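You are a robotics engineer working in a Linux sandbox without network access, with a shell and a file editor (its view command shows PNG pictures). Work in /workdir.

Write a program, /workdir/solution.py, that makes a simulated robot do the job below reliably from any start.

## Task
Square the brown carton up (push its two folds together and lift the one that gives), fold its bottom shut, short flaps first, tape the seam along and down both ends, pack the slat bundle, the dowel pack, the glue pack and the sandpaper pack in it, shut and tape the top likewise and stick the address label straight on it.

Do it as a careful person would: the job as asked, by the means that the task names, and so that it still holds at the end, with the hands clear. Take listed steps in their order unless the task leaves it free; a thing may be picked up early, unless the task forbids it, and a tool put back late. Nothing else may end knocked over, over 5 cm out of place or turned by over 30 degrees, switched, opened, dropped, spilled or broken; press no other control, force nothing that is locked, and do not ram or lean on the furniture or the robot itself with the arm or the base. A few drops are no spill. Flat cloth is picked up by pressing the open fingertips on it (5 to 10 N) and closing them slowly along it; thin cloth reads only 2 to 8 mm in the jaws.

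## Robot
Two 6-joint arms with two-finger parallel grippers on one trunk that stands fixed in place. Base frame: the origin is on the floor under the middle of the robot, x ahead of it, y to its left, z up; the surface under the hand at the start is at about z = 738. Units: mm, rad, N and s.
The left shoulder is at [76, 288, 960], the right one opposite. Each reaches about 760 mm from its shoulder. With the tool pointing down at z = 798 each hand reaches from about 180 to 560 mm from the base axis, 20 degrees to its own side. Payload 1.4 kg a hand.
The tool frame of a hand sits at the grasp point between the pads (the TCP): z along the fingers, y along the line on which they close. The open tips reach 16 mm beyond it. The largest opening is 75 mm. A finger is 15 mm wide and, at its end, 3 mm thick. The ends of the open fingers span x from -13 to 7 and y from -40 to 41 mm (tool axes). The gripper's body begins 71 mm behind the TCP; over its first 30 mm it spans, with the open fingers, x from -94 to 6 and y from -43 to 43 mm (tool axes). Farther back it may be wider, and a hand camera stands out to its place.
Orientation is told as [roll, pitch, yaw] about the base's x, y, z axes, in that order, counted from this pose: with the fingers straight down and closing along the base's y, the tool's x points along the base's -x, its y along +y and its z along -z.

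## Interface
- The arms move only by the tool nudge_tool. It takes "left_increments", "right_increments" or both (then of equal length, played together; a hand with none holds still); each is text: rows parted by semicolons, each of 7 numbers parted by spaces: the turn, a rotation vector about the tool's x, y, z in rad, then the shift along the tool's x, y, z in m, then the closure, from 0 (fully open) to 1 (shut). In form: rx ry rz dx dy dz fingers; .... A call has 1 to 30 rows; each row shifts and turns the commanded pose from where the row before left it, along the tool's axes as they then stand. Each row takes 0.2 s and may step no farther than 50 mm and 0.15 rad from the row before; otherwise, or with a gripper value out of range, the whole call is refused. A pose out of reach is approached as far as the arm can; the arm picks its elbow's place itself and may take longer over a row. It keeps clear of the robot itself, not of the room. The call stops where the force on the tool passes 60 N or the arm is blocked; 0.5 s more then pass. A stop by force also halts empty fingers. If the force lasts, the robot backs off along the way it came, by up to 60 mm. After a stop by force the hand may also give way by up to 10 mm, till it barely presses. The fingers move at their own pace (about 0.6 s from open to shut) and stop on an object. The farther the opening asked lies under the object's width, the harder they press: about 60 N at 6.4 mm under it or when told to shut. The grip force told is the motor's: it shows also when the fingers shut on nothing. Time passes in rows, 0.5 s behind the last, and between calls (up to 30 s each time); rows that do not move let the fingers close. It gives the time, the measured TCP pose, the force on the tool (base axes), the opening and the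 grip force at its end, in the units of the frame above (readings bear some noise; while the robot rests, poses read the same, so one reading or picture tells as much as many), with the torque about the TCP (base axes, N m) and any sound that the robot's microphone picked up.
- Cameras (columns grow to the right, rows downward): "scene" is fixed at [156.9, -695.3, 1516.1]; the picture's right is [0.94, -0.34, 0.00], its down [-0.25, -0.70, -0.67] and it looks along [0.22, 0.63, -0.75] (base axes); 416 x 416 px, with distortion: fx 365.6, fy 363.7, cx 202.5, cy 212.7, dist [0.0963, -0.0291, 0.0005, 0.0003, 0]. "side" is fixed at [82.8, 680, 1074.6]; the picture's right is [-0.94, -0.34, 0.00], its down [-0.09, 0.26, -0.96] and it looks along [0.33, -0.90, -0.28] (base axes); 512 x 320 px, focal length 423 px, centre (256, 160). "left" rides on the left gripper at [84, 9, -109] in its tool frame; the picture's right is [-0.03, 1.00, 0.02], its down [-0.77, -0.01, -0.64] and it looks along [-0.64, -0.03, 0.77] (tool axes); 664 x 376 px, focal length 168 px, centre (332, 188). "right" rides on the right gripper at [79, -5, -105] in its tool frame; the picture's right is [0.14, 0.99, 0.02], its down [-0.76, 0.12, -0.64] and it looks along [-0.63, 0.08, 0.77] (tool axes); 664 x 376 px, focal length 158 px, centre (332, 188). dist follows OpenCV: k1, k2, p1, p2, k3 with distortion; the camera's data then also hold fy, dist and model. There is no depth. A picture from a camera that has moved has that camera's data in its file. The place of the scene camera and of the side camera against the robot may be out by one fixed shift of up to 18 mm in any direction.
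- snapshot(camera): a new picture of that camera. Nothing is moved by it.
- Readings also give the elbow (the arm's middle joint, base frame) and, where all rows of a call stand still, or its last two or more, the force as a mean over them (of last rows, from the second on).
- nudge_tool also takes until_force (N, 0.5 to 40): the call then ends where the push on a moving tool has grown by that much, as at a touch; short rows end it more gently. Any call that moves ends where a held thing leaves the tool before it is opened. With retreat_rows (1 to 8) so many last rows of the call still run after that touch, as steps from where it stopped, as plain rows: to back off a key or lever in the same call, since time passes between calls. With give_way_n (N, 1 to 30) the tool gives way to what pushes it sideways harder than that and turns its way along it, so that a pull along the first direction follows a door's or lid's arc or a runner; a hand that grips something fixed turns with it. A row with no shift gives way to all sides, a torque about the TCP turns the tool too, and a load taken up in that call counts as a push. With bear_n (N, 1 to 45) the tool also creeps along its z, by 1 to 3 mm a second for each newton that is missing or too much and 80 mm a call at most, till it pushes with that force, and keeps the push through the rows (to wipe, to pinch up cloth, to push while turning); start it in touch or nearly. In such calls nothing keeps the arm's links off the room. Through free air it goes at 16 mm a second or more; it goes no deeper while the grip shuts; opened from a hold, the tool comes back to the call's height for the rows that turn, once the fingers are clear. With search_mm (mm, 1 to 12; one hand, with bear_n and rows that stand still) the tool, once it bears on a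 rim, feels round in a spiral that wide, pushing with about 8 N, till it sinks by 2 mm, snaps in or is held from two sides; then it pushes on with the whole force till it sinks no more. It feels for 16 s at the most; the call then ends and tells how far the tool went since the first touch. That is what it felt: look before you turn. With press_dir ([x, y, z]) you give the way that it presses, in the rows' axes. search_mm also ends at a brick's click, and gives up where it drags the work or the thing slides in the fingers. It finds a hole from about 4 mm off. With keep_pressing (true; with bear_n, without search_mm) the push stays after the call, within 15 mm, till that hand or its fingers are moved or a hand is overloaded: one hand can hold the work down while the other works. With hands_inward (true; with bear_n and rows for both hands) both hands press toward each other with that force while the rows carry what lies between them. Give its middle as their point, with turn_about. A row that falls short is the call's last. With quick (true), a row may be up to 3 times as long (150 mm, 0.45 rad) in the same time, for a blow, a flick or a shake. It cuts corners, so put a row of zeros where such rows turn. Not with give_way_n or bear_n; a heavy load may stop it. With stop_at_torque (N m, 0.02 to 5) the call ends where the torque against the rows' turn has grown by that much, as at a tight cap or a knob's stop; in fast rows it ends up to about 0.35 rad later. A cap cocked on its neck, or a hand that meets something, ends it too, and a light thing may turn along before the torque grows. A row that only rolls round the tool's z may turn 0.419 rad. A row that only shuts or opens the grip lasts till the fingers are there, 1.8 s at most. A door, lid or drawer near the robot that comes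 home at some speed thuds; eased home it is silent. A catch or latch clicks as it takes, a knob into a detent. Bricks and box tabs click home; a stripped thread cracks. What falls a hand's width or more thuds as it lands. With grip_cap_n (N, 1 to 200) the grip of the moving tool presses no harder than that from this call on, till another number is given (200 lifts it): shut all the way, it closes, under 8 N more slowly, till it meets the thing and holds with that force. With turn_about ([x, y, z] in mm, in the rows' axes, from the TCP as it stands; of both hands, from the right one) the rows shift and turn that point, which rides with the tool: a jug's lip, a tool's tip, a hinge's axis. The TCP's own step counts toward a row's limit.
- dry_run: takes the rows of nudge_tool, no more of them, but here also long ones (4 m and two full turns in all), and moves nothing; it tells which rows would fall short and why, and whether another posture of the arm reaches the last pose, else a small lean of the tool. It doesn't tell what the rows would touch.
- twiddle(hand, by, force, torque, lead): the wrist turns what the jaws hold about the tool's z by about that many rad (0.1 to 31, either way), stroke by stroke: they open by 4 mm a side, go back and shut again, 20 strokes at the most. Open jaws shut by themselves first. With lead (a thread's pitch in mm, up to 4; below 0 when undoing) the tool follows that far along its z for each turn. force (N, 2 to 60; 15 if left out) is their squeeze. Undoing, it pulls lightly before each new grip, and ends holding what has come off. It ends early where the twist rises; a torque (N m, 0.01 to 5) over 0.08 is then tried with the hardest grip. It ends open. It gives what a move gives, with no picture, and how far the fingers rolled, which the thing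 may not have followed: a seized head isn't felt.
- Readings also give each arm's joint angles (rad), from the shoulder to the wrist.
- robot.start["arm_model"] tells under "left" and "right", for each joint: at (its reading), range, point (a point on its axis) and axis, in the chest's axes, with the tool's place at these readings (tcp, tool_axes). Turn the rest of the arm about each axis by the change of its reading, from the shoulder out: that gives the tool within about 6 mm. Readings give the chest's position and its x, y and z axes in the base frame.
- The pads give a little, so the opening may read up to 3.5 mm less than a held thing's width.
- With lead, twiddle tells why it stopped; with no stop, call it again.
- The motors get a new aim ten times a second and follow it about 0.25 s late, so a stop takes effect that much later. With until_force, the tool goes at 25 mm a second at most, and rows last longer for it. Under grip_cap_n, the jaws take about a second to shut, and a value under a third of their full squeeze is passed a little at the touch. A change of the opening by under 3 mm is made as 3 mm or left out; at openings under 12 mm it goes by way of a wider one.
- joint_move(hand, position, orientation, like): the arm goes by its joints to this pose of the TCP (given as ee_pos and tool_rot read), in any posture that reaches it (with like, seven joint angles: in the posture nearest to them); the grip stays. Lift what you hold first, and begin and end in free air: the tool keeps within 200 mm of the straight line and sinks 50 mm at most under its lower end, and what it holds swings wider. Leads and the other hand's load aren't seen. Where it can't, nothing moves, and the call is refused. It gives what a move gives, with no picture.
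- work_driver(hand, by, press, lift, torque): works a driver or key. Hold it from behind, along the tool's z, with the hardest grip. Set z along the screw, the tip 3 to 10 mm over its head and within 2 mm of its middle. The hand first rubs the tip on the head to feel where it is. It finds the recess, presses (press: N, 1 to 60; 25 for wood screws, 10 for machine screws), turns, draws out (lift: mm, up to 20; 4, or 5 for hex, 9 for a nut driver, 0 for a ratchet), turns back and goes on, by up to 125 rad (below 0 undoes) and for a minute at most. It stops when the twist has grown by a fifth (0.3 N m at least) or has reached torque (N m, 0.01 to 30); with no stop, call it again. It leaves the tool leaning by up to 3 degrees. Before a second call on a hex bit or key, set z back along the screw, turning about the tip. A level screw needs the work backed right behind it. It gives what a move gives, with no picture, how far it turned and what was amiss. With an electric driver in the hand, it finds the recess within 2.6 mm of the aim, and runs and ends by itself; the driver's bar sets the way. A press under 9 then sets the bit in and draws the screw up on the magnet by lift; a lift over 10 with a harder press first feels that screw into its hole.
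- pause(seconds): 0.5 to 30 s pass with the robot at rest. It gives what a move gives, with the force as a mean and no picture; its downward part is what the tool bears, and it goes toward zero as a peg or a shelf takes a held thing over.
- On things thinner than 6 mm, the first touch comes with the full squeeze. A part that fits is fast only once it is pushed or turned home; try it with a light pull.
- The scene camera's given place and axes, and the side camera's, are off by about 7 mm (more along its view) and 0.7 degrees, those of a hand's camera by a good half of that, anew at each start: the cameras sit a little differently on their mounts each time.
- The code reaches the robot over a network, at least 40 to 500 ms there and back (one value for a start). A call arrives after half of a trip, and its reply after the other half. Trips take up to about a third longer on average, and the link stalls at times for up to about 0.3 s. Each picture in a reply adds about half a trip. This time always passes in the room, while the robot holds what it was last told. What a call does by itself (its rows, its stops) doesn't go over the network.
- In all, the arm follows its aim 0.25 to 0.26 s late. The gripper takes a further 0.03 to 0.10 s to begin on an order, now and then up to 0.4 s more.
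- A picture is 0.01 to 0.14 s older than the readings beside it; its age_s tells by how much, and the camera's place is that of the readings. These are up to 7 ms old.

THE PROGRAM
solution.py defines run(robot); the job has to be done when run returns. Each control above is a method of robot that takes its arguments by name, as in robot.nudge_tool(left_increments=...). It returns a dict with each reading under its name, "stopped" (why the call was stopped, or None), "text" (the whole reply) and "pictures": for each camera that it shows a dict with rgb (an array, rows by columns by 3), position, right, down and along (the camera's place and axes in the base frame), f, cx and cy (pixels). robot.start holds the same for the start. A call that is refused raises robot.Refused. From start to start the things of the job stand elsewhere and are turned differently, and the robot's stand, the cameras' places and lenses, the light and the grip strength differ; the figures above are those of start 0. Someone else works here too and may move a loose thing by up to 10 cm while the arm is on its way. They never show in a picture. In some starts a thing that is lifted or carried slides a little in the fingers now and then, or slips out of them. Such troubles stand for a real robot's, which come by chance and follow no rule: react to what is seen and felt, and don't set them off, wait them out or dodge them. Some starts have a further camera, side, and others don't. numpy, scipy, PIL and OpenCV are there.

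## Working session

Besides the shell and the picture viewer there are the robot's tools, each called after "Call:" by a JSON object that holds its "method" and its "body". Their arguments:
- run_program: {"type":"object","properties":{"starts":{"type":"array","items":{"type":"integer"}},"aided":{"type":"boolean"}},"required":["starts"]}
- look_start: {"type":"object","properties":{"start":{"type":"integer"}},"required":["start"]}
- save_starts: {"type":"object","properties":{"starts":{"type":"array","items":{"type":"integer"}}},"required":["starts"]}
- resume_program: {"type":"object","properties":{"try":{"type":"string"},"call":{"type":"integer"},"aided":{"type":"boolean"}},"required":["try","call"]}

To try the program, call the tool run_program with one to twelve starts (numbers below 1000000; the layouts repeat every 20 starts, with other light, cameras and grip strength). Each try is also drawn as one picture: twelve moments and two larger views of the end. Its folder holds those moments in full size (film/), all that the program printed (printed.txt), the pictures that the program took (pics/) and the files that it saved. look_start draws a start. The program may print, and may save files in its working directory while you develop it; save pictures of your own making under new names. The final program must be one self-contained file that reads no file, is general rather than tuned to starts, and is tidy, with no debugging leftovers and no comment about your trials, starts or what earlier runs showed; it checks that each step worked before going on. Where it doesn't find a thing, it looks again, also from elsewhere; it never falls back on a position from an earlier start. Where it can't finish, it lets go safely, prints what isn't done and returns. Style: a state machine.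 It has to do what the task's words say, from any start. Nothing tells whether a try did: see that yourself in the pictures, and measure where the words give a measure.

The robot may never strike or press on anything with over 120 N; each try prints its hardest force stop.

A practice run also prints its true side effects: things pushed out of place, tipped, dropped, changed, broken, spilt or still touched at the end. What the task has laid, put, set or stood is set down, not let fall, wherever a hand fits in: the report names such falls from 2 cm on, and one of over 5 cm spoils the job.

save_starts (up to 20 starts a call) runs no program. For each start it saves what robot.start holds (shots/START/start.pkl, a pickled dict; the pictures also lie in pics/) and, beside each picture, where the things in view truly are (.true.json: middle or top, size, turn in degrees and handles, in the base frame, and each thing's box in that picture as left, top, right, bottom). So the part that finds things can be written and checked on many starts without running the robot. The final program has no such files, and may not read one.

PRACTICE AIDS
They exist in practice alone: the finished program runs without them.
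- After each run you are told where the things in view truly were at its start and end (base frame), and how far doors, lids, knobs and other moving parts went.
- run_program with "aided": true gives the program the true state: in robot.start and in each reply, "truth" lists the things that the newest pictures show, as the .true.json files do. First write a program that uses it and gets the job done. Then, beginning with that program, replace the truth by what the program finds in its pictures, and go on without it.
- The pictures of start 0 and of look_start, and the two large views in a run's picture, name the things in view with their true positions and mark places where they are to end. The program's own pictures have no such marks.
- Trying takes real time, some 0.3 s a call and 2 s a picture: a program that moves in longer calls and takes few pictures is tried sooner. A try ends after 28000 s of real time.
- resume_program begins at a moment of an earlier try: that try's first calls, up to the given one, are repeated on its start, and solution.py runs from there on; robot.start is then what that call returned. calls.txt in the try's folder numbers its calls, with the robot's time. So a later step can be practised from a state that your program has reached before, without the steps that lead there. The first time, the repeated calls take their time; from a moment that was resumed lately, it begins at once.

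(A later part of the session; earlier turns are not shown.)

```bash
cd /workdir/dev && ls -la && wc -l kin.py body.py sight.py find.py things.py carton.py arms.py plan.py bench.py job.py hook.py && cat mk.sh final.sh fk.sh
```

```text
total 696
drwxr-xr-x 3 agent agent  4096 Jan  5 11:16 .
drwxr-xr-x 9 agent agent  4096 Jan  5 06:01 ..
-rwxr-xr-x 1 agent agent   488 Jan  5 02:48 a.sh
-rw-r--r-- 1 agent agent  6756 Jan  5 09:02 arms.py
-rw-r--r-- 1 agent agent 24088 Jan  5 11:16 bench.py
-rw-r--r-- 1 agent agent 22079 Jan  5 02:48 bench_059.bak
-rw-r--r-- 1 agent agent 23949 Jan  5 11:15 bench_073.bak
-rw-r--r-- 1 agent agent  5868 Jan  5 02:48 body.py
-rwxr-xr-x 1 agent agent   110 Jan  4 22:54 c.sh
-rw-r--r-- 1 agent agent  1580 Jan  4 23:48 c1.py
-rw-r--r-- 1 agent agent   872 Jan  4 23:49 c2.py
-rw-r--r-- 1 agent agent  1191 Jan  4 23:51 c3.py
-rw-r--r-- 1 agent agent  1191 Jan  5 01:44 c4.py
-rw-r--r-- 1 agent agent  7640 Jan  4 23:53 cal.pkl
-rw-r--r-- 1 agent agent  5215 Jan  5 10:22 carton.py
-rw-r--r-- 1 agent agent  1960 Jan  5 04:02 cb.py
-rw-r--r-- 1 agent agent   810 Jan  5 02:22 cd.py
-rw-r--r-- 1 agent agent   288 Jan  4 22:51 cmd.py
-rw-r--r-- 1 agent agent  1106 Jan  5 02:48 dbg.py
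-rw-r--r-- 1 agent agent  2499 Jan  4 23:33 design.py
-rw-r--r-- 1 agent agent   525 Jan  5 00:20 ed.py
-rw-r--r-- 1 agent agent  1667 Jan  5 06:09 f1.py
-rw-r--r-- 1 agent agent  1354 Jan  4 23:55 f2.py
-rw-r--r-- 1 agent agent  2803 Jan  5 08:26 fake.py
-rwxr-xr-x 1 agent agent   336 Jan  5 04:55 final.sh
-rw-r--r-- 1 agent agent  9105 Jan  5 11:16 find.py
-rwxr-xr-x 1 agent agent   264 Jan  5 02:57 fk.sh
-rw-r--r-- 1 agent agent 41492 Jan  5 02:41 found.pkl
-rw-r--r-- 1 agent agent   676 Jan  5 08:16 fv.py
-rw-r--r-- 1 agent agent  1217 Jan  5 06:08 g1.py
-rw-r--r-- 1 agent agent  1063 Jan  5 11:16 g2.py
-rw-r--r-- 1 agent agent  7169 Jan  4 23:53 gauge.pkl
-rw-r--r-- 1 agent agent  1032 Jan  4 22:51 gun.py
-rw-r--r-- 1 agent agent 11916 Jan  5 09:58 hook.py
-rw-r--r-- 1 agent agent 53267 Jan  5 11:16 job.py
-rw-r--r-- 1 agent agent 36806 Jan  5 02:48 job_059.bak
-rw-r--r-- 1 agent agent 49895 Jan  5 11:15 job_073.bak
-rw-r--r-- 1 agent agent  6104 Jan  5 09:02 kin.py
-rw-r--r-- 1 agent agent 73476 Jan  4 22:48 lay.pkl
-rw-r--r-- 1 agent agent  1459 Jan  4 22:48 lay.py
-rw-r--r-- 1 agent agent  1608 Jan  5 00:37 lk.py
-rw-r--r-- 1 agent agent   399 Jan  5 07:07 lv.py
-rwxr-xr-x 1 agent agent   134 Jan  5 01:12 m.sh
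-rw-r--r-- 1 agent agent   922 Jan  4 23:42 m1.py
-rw-r--r-- 1 agent agent   440 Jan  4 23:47 m2.py
-rwxr-xr-x 1 agent agent   310 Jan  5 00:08 mk.sh
-rwxr-xr-x 1 agent agent   114 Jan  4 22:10 mkx.sh
-rwxr-xr-x 1 agent agent   436 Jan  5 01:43 o.sh
drwxr-xr-x 2 agent agent  4096 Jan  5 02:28 old
-rw-r--r-- 1 agent agent  1083 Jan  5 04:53 pf.py
-rw-r--r-- 1 agent agent  4231 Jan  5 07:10 plan.py
-rwxr-xr-x 1 agent agent   367 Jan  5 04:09 r.sh
-rw-r--r-- 1 agent agent  1072 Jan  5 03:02 rb.py
-rw-r--r-- 1 agent agent  1816 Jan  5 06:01 sets.py
-rw-r--r-- 1 agent agent  1415 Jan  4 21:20 sheet.py
-rw-r--r-- 1 agent agent 10273 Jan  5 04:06 sight.py
-rw-r--r-- 1 agent agent  9994 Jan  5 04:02 sight_060.bak
-rw-r--r-- 1 agent agent  1052 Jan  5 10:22 smoke.py
-rw-r--r-- 1 agent agent   950 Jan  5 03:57 sq.py
-rw-r--r-- 1 agent agent   697 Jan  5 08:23 st.py
-rw-r--r-- 1 agent agent   847 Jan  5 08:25 su.py
-rw-r--r-- 1 agent agent  2271 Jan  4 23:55 sv.py
-rw-r--r-- 1 agent agent  2051 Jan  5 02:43 t2.py
-rw-r--r-- 1 agent agent   844 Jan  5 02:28 t3.py
-rw-r--r-- 1 agent agent  1069 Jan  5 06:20 t4.py
-rw-r--r-- 1 agent agent  1412 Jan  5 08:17 t5.py
-rw-r--r-- 1 agent agent  6767 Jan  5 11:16 things.py
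-rw-r--r-- 1 agent agent  6130 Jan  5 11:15 things_073.bak
-rw-r--r-- 1 agent agent  1561 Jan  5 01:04 top.py
-rw-r--r-- 1 agent agent   972 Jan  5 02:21 tp.py
-rw-r--r-- 1 agent agent   871 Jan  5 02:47 tq.py
-rw-r--r-- 1 agent agent   959 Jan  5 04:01 ve.py
-rw-r--r-- 1 agent agent  1967 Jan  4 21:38 viz.py
-rw-r--r-- 1 agent agent   494 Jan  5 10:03 w1.py
-rw-r--r-- 1 agent agent  1186 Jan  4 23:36 x1.py
-rw-r--r-- 1 agent agent  2317 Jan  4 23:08 x_flip1.py
-rw-r--r-- 1 agent agent  2839 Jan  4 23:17 x_flip2.py
-rw-r--r-- 1 agent agent  1993 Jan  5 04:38 x_pad.py
-rw-r--r-- 1 agent agent 14109 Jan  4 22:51 xlib.py
   171 kin.py
   111 body.py
   176 sight.py
   154 find.py
   103 things.py
   105 carton.py
   138 arms.py
    72 plan.py
   410 bench.py
   907 job.py
   153 hook.py
  2500 total
#!/bin/bash
# mk.sh ["python settings"]  -> development build
cd /workdir/dev; cat kin.py body.py sight.py find.py things.py carton.py arms.py plan.py bench.py job.py hook.py > ../solution.py; [ -f extra.py ] && cat extra.py >> ../solution.py; echo "$1" >> ../solution.py; python3 -m py_compile ../solution.py
#!/bin/bash
# final.sh -> clean solution.py
cd /workdir/dev; cat kin.py body.py sight.py find.py things.py carton.py arms.py plan.py bench.py job.py | grep -v -E '^\s*(LOG|PEEK|TROUBLE|NOTE\.append)\(' > ../solution.py; python3 -m py_compile ../solution.py; grep -n -E 'LOG|PEEK|NOTE|TRUE_|TROUBLE' ../solution.py; wc -l ../solution.py
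#!/bin/bash
cd /workdir/dev; python3 fake.py $* | grep -v 'lim 0 DONE'; cat /tmp/fake/*/out.txt | grep ' plan ' | sed -E 's/.*plan //; s/ [lr] az.*//' | awk '{v=$NF; $NF=""; n[$0]++; if(!($0 in m)||v<m[$0])m[$0]=v} END{for(k in n)printf "%s%d/%d; ", k,n[k],m[k]}'
```

```bash
cd /workdir/dev && cat job.py | sed -n 1,520p
```

```text
# ---------------------------------------------------------------- the job
SHORT, LONG = (0, 2), (1, 3)
END = {"right": 0, "left": 2}           # the carton's side that each hand works on
BROAD = {"right": 3, "left": 1}
FLAP_GRIPS = [pinches(reach - 20, FLAP - 14) for reach in REACH_OF_WALL[::-1]] * 2
BACKING = [(0, -14, gap, 0) for gap in (22, 0, 0, 0, 0, 30)]
TAPING_GRIP = frame((-45, -17.5, -4), turn(EY, rad(-10)) @ turn(EZ, math.pi) @ DOWN)
GUN_GRIPS = np.array([frame((x, -17.5, -3), turn(EX, rad(roll)) @ turn(EY, rad(-pitch)) @ DOWN)
                      for x, pitch in ((-85, -15), (-68, 0), (-58, 15), (-50, 30), (-50, 42)) for roll in (0, -18, 18)] + [TAPING_GRIP])
ROLLER = placed(140.5, -49.5, 0, rad(45))
# The roller's way, from the middle of the carton's top: along the seam, up, the gun's tilt, and its push along and up.
UP_THE_WALL = [(165, -65, 45, 0, 0), (140, -65, 45, 0, 0), (137, -65, 45, -5, 0), (137, -32, 45, -5, 0), (137, -4, 45, -5, 0),
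               (143, 8, 45, 0, 0), (140, 36, 45, 0, 0)]
ALONG_THE_TOP = [(106, 36, 40, 0, 0), (106, 11, 40, 0, 0), (106, 13, 40, 0, -4), (68, 13, 40, 0, -4), (25, 13, 40, 0, -4),
                 (-18, 13, 40, 0, -4), (-12, 50, 40, 0, 0)]
# The pads' way as the carton is turned over: out from its end, ahead of its middle and above the table.
TIPPING = [(30, -66, 149), (0, -66, 149), (0, -52, 237), (0, -48, 205), (0, -4, 173), (0, 0, 153), (30, 0, 153)]
LABEL_GRIPS = np.array([placed(-47, -aside * math.sin(slant), 0, slant) @ about(1, rad(dip)) @ frame((0, 0, 0), aim(EX, flip * EY)) @ placed(3, 0, -9)
                        for slant in np.radians(range(-90, 91, 15)) for aside in (10, 26) for dip in (18, 25, 32) for flip in (1, -1)])
LABEL_SPOTS = np.array([placed(0, aside, 0, yaw) for aside in (42, -42) for yaw in (0, math.pi)])
HANGING_LABEL = vec(*[(x, y, z) for x, z in ((-5, -35), (10, -80)) for y in (-28, 0, 28)])
LAYING = placed(vec(66, 62, 45, 25, 10, 0), 0, vec(130, 100, 80, 58, 36, 12))
DABS = [(25, 0), (-10, 0), (-42, -22), (-42, 22), (0, 24), (42, 22), (42, -22), (0, -24)]
MOST_SETBACKS, MOST_VISITS = 6, {"stand_up": 50, "recover": 50}


def stroke(angle, deepest, distance, force):
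    """Steps that push a flap over and let it back: its angle, the fingertips' distance from its hinge and its face, and their push."""
    first, last = math.degrees(angle), 0.53 * deepest
    return [(first, 58, 22, 0), (first, 58, 0, 0), (first + 12, 60, 0, 0.6 * force), (deepest, distance, 0, force),
            (last, 54, 0, 0), (last, 54, 30, 0)]


def lower_pad(turns):
    return TIP - np.sign(turns[..., 2, 1, None]) * EY * WIDEST / 2


def top_of(carton):
    return carton.pose() @ placed(0, 0, TOP)


def gun_poses(carton, rows, grip=TAPING_GRIP):
    along, up, tilt = np.transpose(rows)[:3]
    return top_of(carton)[..., None, :, :] @ placed(along, 0, up) @ about(0, SQUARE) @ about(2, -np.radians(tilt)) @ inverse(ROLLER) @ grip


def gun_options(carton):
    poses = gun_poses(carton, UP_THE_WALL[::3] + ALONG_THE_TOP[2::3])
    return Options(poses.reshape(-1, *poses.shape[-3:]), 22, np.column_stack([apply(inverse(TAPING_GRIP), GUN_BALLS[:, :3]), GUN_BALLS[:, 3] - 6]))


def taping_options(carton):
    """The right hand's way with the gun, and how the open left one may hold both flaps down meanwhile."""
    holds = np.array([placed(along, 0, 4, rad(heading)) @ about(1, rad(-tilt)) @ about(2, math.pi * flip) @ frame(-DOWN @ TIP, DOWN)
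                      for along in (-72, -84, -96) for heading in (0, -15, 15, 30) for tilt in (0, 12, 24, 36) for flip in (0, 1)])
    return {"right": gun_options(carton),
            "left": Options(np.repeat((top_of(carton) @ holds)[:, None], 5, 1), WIDEST, liking=20 * np.abs(holds[:, 1, 1]) + holds[:, 0, 3] / 4)}


def round_the_handle(side):
    """Turns a grip so that it comes from above when the gun rests on this side."""
    return GUN_HANDLE[0] @ about(0, -side * SQUARE) @ inverse(GUN_HANDLE[0])


def righting_ways(side):
    """The hand's ways to lay the gun on its plate by the end of its handle, and where it then lies; in the gun's axes.

    From its edge it is tilted till it sinks over. If it is upside down, it goes over its nose, swivelling in the fingers."""
    shares, ways = np.linspace(0, 1, 13), []
    grip = lambda pitch, flip: round_the_handle(side) @ placed(-126, -17.5, 0) @ about(1, pitch) @ about(2, flip) @ frame((0, 0, 0), DOWN)
    if side == 2:
        angles = np.radians(185 * shares - 5)
        for drag, flip, *leans in itertools.product((0, 130, 260), (0, math.pi), (12, -10, -32), range(-70, 71, 35), (-12, 10, 32)):
            nose = placed(140 - drag * np.minimum(3 * shares, 1), 0, 6 * np.sin(angles) + 29 * np.abs(np.cos(angles)) - 29 + 10 * (shares == 0))
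            path = nose @ about(1, angles) @ about(0, math.pi) @ placed(-140, 0, 0)
            ways.append((path @ grip(np.radians(np.interp(shares, (0, 0.5, 1), leans)) - angles, flip), path[-1]))
    else:
        end = placed(0, 65 * (2 - side), 0)
        path = np.array([shifted(blend(SIDES[side], end, 0.55 * s), 28 * s * EZ) for s in shares])
        ways = [(path @ grip(rad(pitch), flip), end) for pitch in (20, 0, -20) for flip in (0, math.pi)]
    return [inverse(SIDES[side]) @ np.array(poses) for poses in zip(*ways)]


def squaring_poses(place):
    """The hands beside the folds of the flat carton, and the right one pushing it over."""
    lean = lambda tilt: place[..., :3, :3] @ aim((math.sin(rad(tilt)), 0, -math.cos(rad(tilt))), -EY)
    at = lambda x, z, tilt: frame((place @ (x, 0, z, 1))[..., :3] - lean(tilt) @ TIP, lean(tilt))
    return {"left": np.stack([at(-228, 45, 50), at(-228, 0, 50), at(-207, 0, 50)], -3),
            "right": np.stack([at(228, 45, -50), at(228, 0, -50), at(-25, 165, -50)], -3)}


class Job(Bench):
    """The states of the job. Each one looks at how things stand, does one step if that is needed, and names the next state."""

    def __init__(self, robot):
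        super().__init__(robot)
        self.views, self.places = [], {}
        self.strips, self.label_way, self.label_laid = 0, None, False
        self.visits, self.setbacks, self.interrupted = Counter(), Counter(), None

    def end_in_work(self):
        return "top" if self.carton.other_flaps else "bottom"

    # ------------------------------------------------------------ getting ready
    def survey(self):
        arms = self.arms
        unknown = [(np.eye(4), vec(2000, 2000, 825)), (placed(1550, 0, 0), vec(1000, 2000, 1020))]
        for hand in sorted(HANDS, key=lambda h: -SIDE[h] * arms.tip(h)[1]):
            arms.travel(hand, tool_pose(hand, HOME), unknown)
            arms.grip(hand, 0)
        swing = -0.01 * len(self.views) * np.eye(6)[0]
        for q in SURVEY:
            paths = {h: arms.route(h, tool_pose(h, q + swing), unknown + [(placed(0, -1000 * SIDE[h], 0), vec(2000, 1000, 3000))], True) for h in HANDS}
            arms.move({h: path or arms.aimed[h] for h, path in paths.items()}, step=45)
            self.views += [arms.look(h) for h in HANDS]
        self.take_stock(self.views)
        self.views = []
        return self.choose_places

    def choose_places(self):
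        grid = lambda xs, ys, yaws: placed(*np.transpose(list(itertools.product(xs, ys, [self.floor], np.radians(yaws)))))
        packs, gun = [self.things[name] for name in PACKS], self.things["tape gun"]
        fixed = self.around(*packs)
        borne = lambda places, x, y: np.all([self.on_table((places @ (a, b, 0, 1))[:, :3]) for a in (-x, x) for b in (-y, y)], 0)

        def clear(places, x, y):
            rim = np.array([(a, b, 20, 1) for a in np.linspace(-x, x, 9) for b in np.linspace(-y, y, 5)])
            return np.min([gap_to_box((places @ rim.T).swapaxes(1, 2), *box).min(1) for box in fixed[1:]], 0)

        places = grid(range(320, 441, 20), range(-60, 141, 20), range(-100, -79, 5))
        score = np.min([rate(h, Options(poses), [fixed] * 3) for h, poses in squaring_poses(places).items()]
                       + [clear(places, 205, 136), 100 * borne(places, 240, 45)], 0)
        score -= [apart(T, placed(380, 0, self.floor, -SQUARE)) / 30 + apart(T, self.carton.place()) / 100 for T in places]
        self.places["flat"] = places[score.argmax()]
        places = grid(range(340, 441, 10), range(-80, 101, 10), range(-80, -54, 5))
        shut = Carton(0, 0, self.floor, 0, other_flaps=SQUARE)
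        taping = [rate("right", gun_options(shut.moved(places @ placed(along, aside, 0, aside / 150))), [self.around(*packs, gun)] * 5)
                  for along in (-15, 15) for aside in (-15, 15)]
        score = np.minimum(clear(places, 124, 89) / 3, AMPLE) + np.min(taping, 0).clip(max=12) + 100 * borne(places, 110, 75)
        self.places["work"] = places[np.argmax(score - [apart(T, placed(380, -10, self.floor, rad(-65))) / 8 for T in places])]
        self.places["facing"] = placed(*self.places["work"][:3, 3], rad(-88))
        return self.clear_space

    def work_zones(self):
        """Where nothing may lie while the carton is worked on."""
        zones = [(self.places["work"] @ about(2, yaw), vec(180, 125, 0)) for yaw in (0, SQUARE)]
        if self.carton.pitch and not self.carton.other_flaps:
            zones += [(self.places["flat"] @ placed(0, 15, 0), vec(345, 105, 0))] + [(blend(self.carton.place(), self.places["flat"], s), vec(210 + 15 * s, 140 + 15 * s, 0))
                                                                   for s in (0.3, 0.65, 1)]
        return zones

    def is_handy(self, pack, poses, rating=10):
        """Whether a hand can take the pack from straight above at these poses."""
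        grips = pack_grips(pack)[0][:2]
        options = Options(shifted(poses[:, None, None] @ grips[:, None], vec(0, 55)[:, None] * EZ).reshape(-1, 2, 4, 4), self.jaws_for(pack))
        return np.max([rate(h, options, [self.around(pack)] * 2).reshape(-1, 2) for h in HANDS], (0, 2)) > rating

    def shift_pack(self, pack):
        """Takes a pack to a handy place out of the way, or rakes it nearer; tells whether either could be done."""
        in_the_way = not self.is_free(pack, pack.pose, self.work_zones(), -30)
        return self.carry_aside(pack, in_the_way, 20, 540) or self.rake(pack, in_the_way) or self.carry_aside(pack, in_the_way, 6, 570)

    def carry_aside(self, pack, anywhere, margin, reach):
        zones, (grips, liking) = self.work_zones(), pack_grips(pack)
        goals = placed(*np.transpose(list(itertools.product(range(200, 660, 20), range(-640, 641, 20), [pack.pose[2, 3]],
                                                            np.radians(range(0, 180, 20))))))
        goals = goals[self.is_free(pack, goals, [(T, half + 8) for T, half in zones], margin) & (goals[:, 1, 3] * pack.pose[1, 3] > -20000)
                      & (np.hypot(goals[:, 0, 3] - 60, np.abs(goals[:, 1, 3]) - 300) < reach)]
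        if not len(goals):
            return False
        handy, roomy = self.is_handy(pack, goals, 22), self.is_free(pack, goals, [(T, half + 25) for T, half in zones], 32)
        offsets = (np.unique(goals[:, :3, 3], axis=0) - goals[:, None, :3, 3]) @ goals[:, :3, :2]
        share_of_room = (np.abs(offsets) < pack.half[:2] + 45).all(-1).mean(1)
        cost = (np.linalg.norm(goals[:, :2, 3] - pack.pose[:2, 3], axis=1) + np.hypot(goals[:, 0, 3] - 330, np.abs(goals[:, 1, 3]) - 420) / 2
                + 400 * ~handy + 200 * ~roomy + 600 * share_of_room)
        order = np.argsort(cost)
        order = order[handy[order] | anywhere]
        order = np.r_[order[:20], order[20::1 + len(order) // 80]]
        if not len(order):
            return False
        goals, cost = np.vstack([goals[order], goals[order] @ about(2, math.pi)]), np.tile(cost[order], 2)
        options, scenes = self.carry_options(pack, grips, liking - cost[:, None] / 40, goals, 55), [self.scene(pack)] * 4
        hand = self.handiest(options, scenes)
        if rate(hand, options[hand], scenes).max() < ENOUGH:
            return False
        goal, grip = divmod(self.plan({hand: options[hand]}, scenes, f"move the {pack.name}")[hand], len(grips))
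        self.pick(pack, hand, grips[grip], 55)
        self.go({hand: above(hand, goals[goal] @ grips[grip], 55)})
        self.put_down(hand, goals[goal])
        self.visits[pack.name] += 3
        self.check_on(pack, hand)
        return True

    def rake(self, pack, anywhere):
        hand = "left" if pack.pose[1, 3] > 0 else "right"
        inward = (vec(60, 300 * SIDE[hand], 0) - pack.pose[:3, 3]) * (1, 1, 0)
        steps = [turn(EZ, rad(angle)) @ unit(inward) * length for angle in range(-60, 61, 15) for length in range(40, 201, 20)]
        zones = () if anywhere else self.work_zones()
        steps = [s for s in steps if self.is_free(pack, shifted(pack.pose, np.linspace(s / 2, 1.1 * s, 5)), zones, 12).all()]
        if np.linalg.norm(inward) < 480 or not steps:
            return False
        goal = shifted(pack.pose, min(steps, key=lambda s: abs(np.linalg.norm(inward - s) - 440)))

        def check():
            self.check_on(pack, hand)
            return pack.pose

        axis = np.abs(inward @ pack.pose[:3, :2]).argmax()
        out = -np.sign(inward @ pack.pose[:3, axis]) * np.eye(3)[axis]
        self.shove(pack.pose, goal, {hand: (pack.half * out + (pack.half[2] - 16) * EZ, out)}, 0.45, 0.0, lambda T: self.scene(pack), check)
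        pack.pose = goal
        self.visits[pack.name] += 1
        self.examine(pack)
        return True

    def clear_space(self):
        """Takes the packs out of the carton's way, and brings in those that would be hard to reach past it."""
        zones = self.work_zones()
        packs = [self.things[name] for name in PACKS]
        laid_out = abs(self.carton.shear) < rad(75) or apart(self.carton.place(), self.places["flat"]) < 28
        in_the_way = [pack for pack in packs if self.visits[pack.name] < 10 and not self.is_free(pack, pack.pose, zones, -30)]
        far_off = [pack for pack in packs if laid_out and self.visits[pack.name] < 3 and not self.is_handy(pack, pack.pose[None])]
        if any(self.shift_pack(pack) for pack in in_the_way + far_off):
            return self.clear_space
        return self.square if laid_out else self.lay_out

    def lay_out(self):
        self.slide_carton(self.places["flat"])
        return self.clear_space

    # ------------------------------------------------------------ squaring and standing up
    def square(self):
        if abs(self.carton.shear) < rad(25):
            return self.stand_up
        if self.carton.shear > rad(62):
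            self.open_folds()
        self.push_over()
        self.inspect()
        return self.square

    def open_folds(self):
        """Pushes the two folds together, lifts the right one and raises its wall to past upright."""
        arms = self.arms
        poses = squaring_poses(self.carton.place())
        for hand in HANDS:
            arms.grip(hand, 0)
        self.go({h: poses[h][0] for h in HANDS})
< truncated lines 250-270 >
...e Trouble(why)

        def raise_to(angle, force):
            hinge = pivot + left + place[:3, 0] * ((arms.tip("left") - left) @ place[:3, 0])
            tip = hinge + 172 * place[:3, :3] @ (math.cos(rad(angle)), 0, math.sin(rad(angle)))
            arms.move({"right": self.touching("right", turns["right"], tip, force * unit(left - tip))}, step=7)
            if np.linalg.norm(arms.tip("left") - left) > 48 or arms.tip("left")[2] > left[2] + 6:
                let_down("the left fingers have slipped off the fold")
            if force >= 10 and arms.force("right") @ place[:3, 0] < 4:
                let_down("the right fingers have slipped off the fold")

        for angle, force in ((0, 5), (8, 7), (8, 12), (9, 16), (10, 20), (11, 24), (12, 28)):
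            raise_to(angle, force)
            if span() < flat_span - 6.5:
                break
        for angle, force in ((22, 10), (35, 6), (50, 4)):
            raise_to(angle, force)
        if span() > flat_span - 20:
            let_down("the fold hasn't given")
        self.carton = self.carton.moved(place @ placed(-87 + 56, 0, 0))._replace(shear=rad(40))
        for angle in (65, 80, 95, 110):
            raise_to(angle, 3)
        arms.wait(2)
        for angle in (95, 80, 65, 55):
            raise_to(angle, 0)
        self.carton = self.carton.moved(place @ placed(-87 + 55, 0, 0))._replace(shear=rad(39))
        arms.move({h: drawn_back(arms.aimed[h], 40) for h in HANDS})
        self.inspect()
        if self.carton.shear > rad(62):
            raise Trouble("the carton hasn't opened")

    def push_over(self):
        """Takes the lying carton's upper fold between open fingers, and holds it far past square so that it springs back to square."""
        arms = self.arms
        foot_of = lambda carton: carton.place() @ placed(122 - 87 * math.sin(carton.shear), 0, 3)
        tilted = lambda tilt: foot[:3, :3] @ aim((math.sin(rad(tilt)), 0, -math.cos(rad(tilt))), -EY)

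        def straddling(angle, force=0.0, out=0.0):
            fold = apply(foot @ about(1, -rad(angle)), (172, 0, -3))
            between_tips = foot[:3, :3] @ (out - 20 - 29 / math.tan(rad(max(angle, 55))), 0, out / 7 - 15)
            return self.touching("right", tilted(-35), fold + between_tips, -force * EZ)

        stopping = lambda out, up: self.touching("left", tilted(48), apply(foot, (-248 - out, 0, up)))
        foot, first = foot_of(self.carton), 90 - math.degrees(self.carton.shear)
        arms.grip("left", 0)
        arms.grip("right", 50)
        self.go({"right": drawn_back(straddling(first, out=22), 60), "left": stopping(20, 45)})
        self.glance()
        foot = foot_of(self.carton)
        arms.move({"left": [stopping(15, 4), stopping(0, -1)]}, step=15)
        arms.move({"right": [drawn_back(straddling(first, out=22), back) for back in (60, 0)]
                   + [straddling(angle) for angle in np.linspace(first, 116, 10)] + [straddling(116, 7)]}, step=15)
        arms.move({"left": [stopping(40, 15), stopping(130, 55)]}, step=20)
        arms.move({"right": [straddling(angle, 7) for angle in np.linspace(116, 137, 5)]})
        arms.wait(7)
        arms.move({"right": [straddling(angle) for angle in np.linspace(135, 80, 12)] + [drawn_back(straddling(80), 60)]})
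        self.carton = self.carton.moved(foot @ placed(-107, 0, 0))._replace(shear=rad(10))

    def stand_up(self):
        """Takes the carton by a long flap and stands it at its place, with the end in work up."""
        goal, lying = self.places["work"], bool(self.carton.pitch)
        if not lying and apart(self.carton.place(), goal) < 30:
            return self.pack if self.end_in_work() == "top" else self.fold_short
        tries, jaws = [], 60 if lying else 40
        for share in (1.0, 0.7, 0.4):
            place = blend(self.carton.place() @ placed(0, -50 * self.carton.pitch, 0), goal, share)
            place[0, 3] = max(place[0, 3], 340 * lying)
            for side in LONG[:1] if lying else LONG:
                stages, flaps = self.carton_way(side, place, 6)
                options = Options(self.pinch_way(flaps, FLAP_GRIPS[side][:, None]), [jaws] * 2 + [4] * 5 + [30] * 2, touching=0)
                scenes = [self.around() + [(T, half + 8) for T, half in stage.boxes([side])] for stage in stages[:1] + stages + stages[-1:]]
                tries += [(rate(h, options, scenes).max(), h, side, place, options, scenes) for h in HANDS]
            score, hand, side, place, options, scenes = max(tries, key=lambda t: t[0])
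            if score >= 15:
                break
        if lying and score < 12 and apart(self.carton.place(), self.places["facing"]) > 20:
            self.slide_carton(self.places["facing"])
            return self.stand_up
        options = options._replace(liking=-np.abs(FLAP_GRIPS[side][:, 1, 3]) / (12 if lying else 30))
        grip = FLAP_GRIPS[side][self.plan({hand: options}, scenes, "move the carton")[hand]]
        way = lambda: self.pinch_way(self.carton_way(side, place, 16)[1], grip)
        path = self.pinch(hand, way, jaws)
        self.arms.move({hand: path[2:-1]}, step=14)
        self.carton = self.carton.moved(place)._replace(pitch=0.0)
        self.release(hand)
        self.inspect()
        return self.stand_up

    def carton_way(self, side, place, count):
        """The carton on its way to stand at a place, and the poses of the flap that it is taken by.

        Its foot can be dragged but not pushed, so it is brought home before the carton tips over it."""
        carton, stages, flaps = self.carton, [], []
        first, last = carton.place() @ carton.foot(), place @ carton._replace(pitch=0.0).foot()
        for s in np.linspace(0, 1, count):
            stage = carton._replace(pitch=carton.pitch * (1 - s))
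            stages.append(stage.moved(blend(first, last, min(s / 0.65, 1) if carton.pitch else s) @ inverse(stage.foot())).off_the_trunk())
            bend, lift = (-rad(28) * (1 - s) ** 0.7, 5 * math.sin(math.pi * s)) if carton.pitch else (0, 0)
            flaps.append(shifted(stages[-1].hinge(side, carton.angle(side) + bend), lift * EZ))
        edge = (0, 0, FLAP - 10)
        at_rest = shifted(flaps[0], apply(carton.hinge(side, carton.angle(side)), edge) - apply(flaps[0], edge))
        return stages[:1] + stages, np.array([at_rest] + flaps)

    @staticmethod
    def pinch_way(flaps, grips):
        """The hand's poses while it holds a flap, with its approach before them and its retreat after."""
        poses = flaps @ grips
        return np.concatenate([drawn_back(poses[..., :1, :, :]), poses, drawn_back(poses[..., -1:, :, :])], -3)

    def pinch(self, hand, way, opening):
        """Takes hold of a flap at the start of a way, which is worked out anew after a last look."""
        self.arms.grip(hand, opening)
        self.go({hand: way()[0]})
        self.glance()
        path = way()
        self.arms.move({hand: path[:2]}, step=12)
        self.arms.grip(hand, 0)
        if not 1.2 < self.arms.width(hand) < 9:
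            raise Trouble("the flap isn't between the fingers")
        return path

    def release(self, hand):
        self.arms.grip(hand, 30)
        self.arms.move({hand: drawn_back(self.arms.aimed[hand])})

    # ------------------------------------------------------------ folding
    def fold_short(self):
        """Over-folds the short flaps as far as there is room in the carton, so that they stay down."""
        carton = self.carton
        least = math.degrees(min(carton.flap0, carton.flap2))
        if least > (48 if self.packed else 78) or max(carton.flap1, carton.flap3) > rad(20):
            return self.fold_long
        if least > 48:
            self.overfold(152 - 5 * int(self.setbacks["fold_short"]))
        else:
            self.fold_one(END, 102)
        self.inspect()
        return self.stand_up

    def fold_long(self):
        if min(self.carton.flap1, self.carton.flap3) > rad(42):
            return self.ready_gun
        self.fold_one(BROAD, 92)
        self.inspect()
        return self.fold_long if apart(self.carton.place(), self.places["work"]) < 45 else self.stand_up

    def fold_one(self, sides, deepest):
        """Breaks the crease of one of two opposite flaps. Once both are broken, pushes the higher one down."""
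        stiff = sorted(side for side in sides.values() if self.carton.angle(side) < rad(14))
        if stiff:
            self.crease(stiff)
        else:
            self.push_flap(sides, min(HANDS, key=lambda h: self.carton.angle(sides[h])), deepest)

    def flap_point(self, side, step):
        return apply(self.carton.hinge(side, rad(step[0])), (5 + step[2], 0, step[1]))

    def approach_flaps(self, sides, strokes):
        """Takes the fingertips to the start of a stroke each, on opposite sides. Gives a hand's poses from one step to another."""
        stages = [self.carton] * len(BACKING)
        for h, side in sides.items():
            stages = [stage.folded([side], max(rad(step[0]), stage.angle(side))) for stage, step in zip(stages, strokes[h])]
        turns = self.plan_touch({h: [self.flap_point(sides[h], step) for step in strokes[h]] for h in HANDS},
                                [self.around() + stage.boxes() for stage in stages], "fold the flaps")

        def poses(h, first, last, count):
            return [self.touching(h, turns[h], self.flap_point(sides[h], step), -step[3] * self.carton.hinge(sides[h], rad(step[0]))[:3, 0])
                    for step in np.linspace(first, last, count + 1)[1:]]

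        self.go({h: poses(h, strokes[h][0], strokes[h][0], 1)[0] for h in HANDS})
        self.glance()
        return poses

    def push_flap(self, sides, hand, deepest):
        """Pushes a flap down, square to its face and as hard as it takes, while the other hand backs the carton."""
        arms, backer = self.arms, OTHER[hand]
        strokes = {hand: stroke(self.carton.angle(sides[hand]), deepest, 60, 0), backer: BACKING}
        poses = self.approach_flaps(sides, strokes)
        arms.move({h: poses(h, *strokes[h][:2], 3) for h in HANDS}, step=12)
        hinge, steps = self.carton.hinge(sides[hand]), {h: strokes[h][1] for h in HANDS}
        angle, force, slid = steps[hand][0], 2.0, np.zeros(3)
        for _ in range(9):
            goal = min(angle + 17, deepest)
            before, steps = steps, {hand: (goal, 62, 0, force), backer: (*BACKING[1][:3], 0.5 + 0.8 * force * max(math.cos(rad(goal)), 0))}
            arms.move({h: shifted(np.array(poses(h, before[h], steps[h], 3)), slid * (h == hand)) for h in HANDS}, step=12)
            slid = hinge[:3, 0] * np.clip((arms.tip(backer) - self.flap_point(sides[backer], BACKING[1])) @ hinge[:3, 0], -25, 0)
            out, _, up = apply(inverse(hinge), arms.tip(hand) - slid)
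            angle = math.degrees(math.atan2(-out, up)) + 4
            LOG("     push %.0f F%.1f -> %.0f r%.0f slid %.0f" % (goal, force, angle, math.hypot(out, up), np.linalg.norm(slid)))
            force = np.clip(force + 0.8 + (goal - angle) / 7, 1, 12)
            if angle > deepest - 6:
                break
        arms.wait(5)
        arms.move({h: poses(h, steps[h], strokes[h][4], 9) + poses(h, *strokes[h][4:], 2) for h in HANDS}, step=12)
        self.carton = self.carton.folded([sides[hand]], rad(strokes[hand][-1][0]))

    def overfold(self, deepest):
        """Pushes both short flaps far into the carton at once."""
        strokes = {h: stroke(self.carton.angle(END[h]), deepest, 44, 5) for h in HANDS}
        poses = self.approach_flaps(END, strokes)
        for legs, seconds in (((0, 1, 2), 6), ((3, 4), 0.5)):
            self.arms.move({h: [T for k in legs for T in poses(h, *strokes[h][k:k + 2], (3, 3, 13, 9, 2)[k])] for h in HANDS}, step=12)
            self.arms.wait(seconds)
        self.carton = self.carton.folded(SHORT, rad(0.6 * deepest))

    def crease(self, sides):
        """Bends one of these flaps over between the fingers. The other hand keeps short flaps that stand up out of its way."""
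        arms, carton = self.arms, self.carton
        holding = min(carton.flap0, carton.flap2) < rad(84) and tuple(sides) == LONG
        lying = frame((0, 0, 0), turn(EY, rad(47)) @ DOWN) @ placed(52, 0, 26)
        holds = np.array([placed(0, aside, -6) @ about(2, rad(heading + flip)) @ about(0, rad(roll)) @ lying for aside in (0, -25, 25)
                          for heading in (0, -12, 12) for flip in (0, 180) for roll in (0, -15, 15)])
        tries = []
        for last in (75, 60, 48, 40):
            for side, hand in itertools.product(sides, HANDS):
                angles = np.linspace(carton.angle(side), rad(last), 5)
                stages = [carton.folded(SHORT if side in LONG else [], SQUARE).folded([side], angle) for angle in np.r_[angles[0], angles, 0.55 * angles[-1]]]
                scenes = [self.around() + stage.boxes([side]) for stage in stages]
                options = {hand: Options(self.pinch_way(carton.hinge(side, np.r_[angles, 0.55 * angles[-1]]), FLAP_GRIPS[side][:, None])[:, [*range(6), 7]],
                                         [40] * 2 + [4] * 4 + [30], touching=0)}
                if holding:
                    hold_path = [shifted(top_of(carton) @ holds, up * EZ) for up in (0, 0, 0, 0, 130, 130, 130)]
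                    options[OTHER[hand]] = Options(np.stack(hold_path, 1), liking=-np.abs(holds[:, 1, :3]) @ (6, 0, 6))
                    scenes = [self.around() + stage.boxes([side, *SHORT]) for stage in stages]
                tries.append((choose(options, scenes)[0], last, side, hand, options, scenes))
            if max(t[0] for t in tries) >= 14:
                break
        _, last, side, hand, options, scenes = max(tries, key=lambda t: t[0])
        ways = self.plan(options, scenes, "crease a flap")
        grip, holder = FLAP_GRIPS[side][ways[hand]], OTHER[hand]

        def bend(first, last, force=5.0):
            flaps = self.carton.hinge(side, np.radians(np.linspace(first, last, 2 + int(abs(last - first) / 4))))
            arms.move({hand: [leaning(hand, flap @ grip, -force * EZ, torque=-0.04 * force * flap[:3, 1]) for flap in flaps]})

        if holding:
            arms.grip(holder, 0)
            self.go({holder: options[holder].poses[ways[holder], -1], hand: options[hand].poses[ways[hand], 0]})
        self.pinch(hand, lambda: self.pinch_way(self.carton.hinge(side, vec(self.carton.angle(side))), grip), 40)
        if holding:
            hold = top_of(self.carton) @ holds[ways[holder]]
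            arms.move({holder: [shifted(hold, 60 * EZ), leaning(holder, hold, -4 * EZ, (-52, 0, -26))]}, step=12)
        bend(math.degrees(self.carton.angle(side)), last / 2)
        if holding:
            arms.move({holder: [hold, shifted(hold, 130 * EZ)]}, step=20)
        bend(last / 2, last)
        arms.wait(3)
        bend(last, 0.55 * last, 0)
        self.carton = self.carton.folded([side], rad(0.55 * last)).folded(SHORT if holding else [], rad(86))
        self.release(hand)
```

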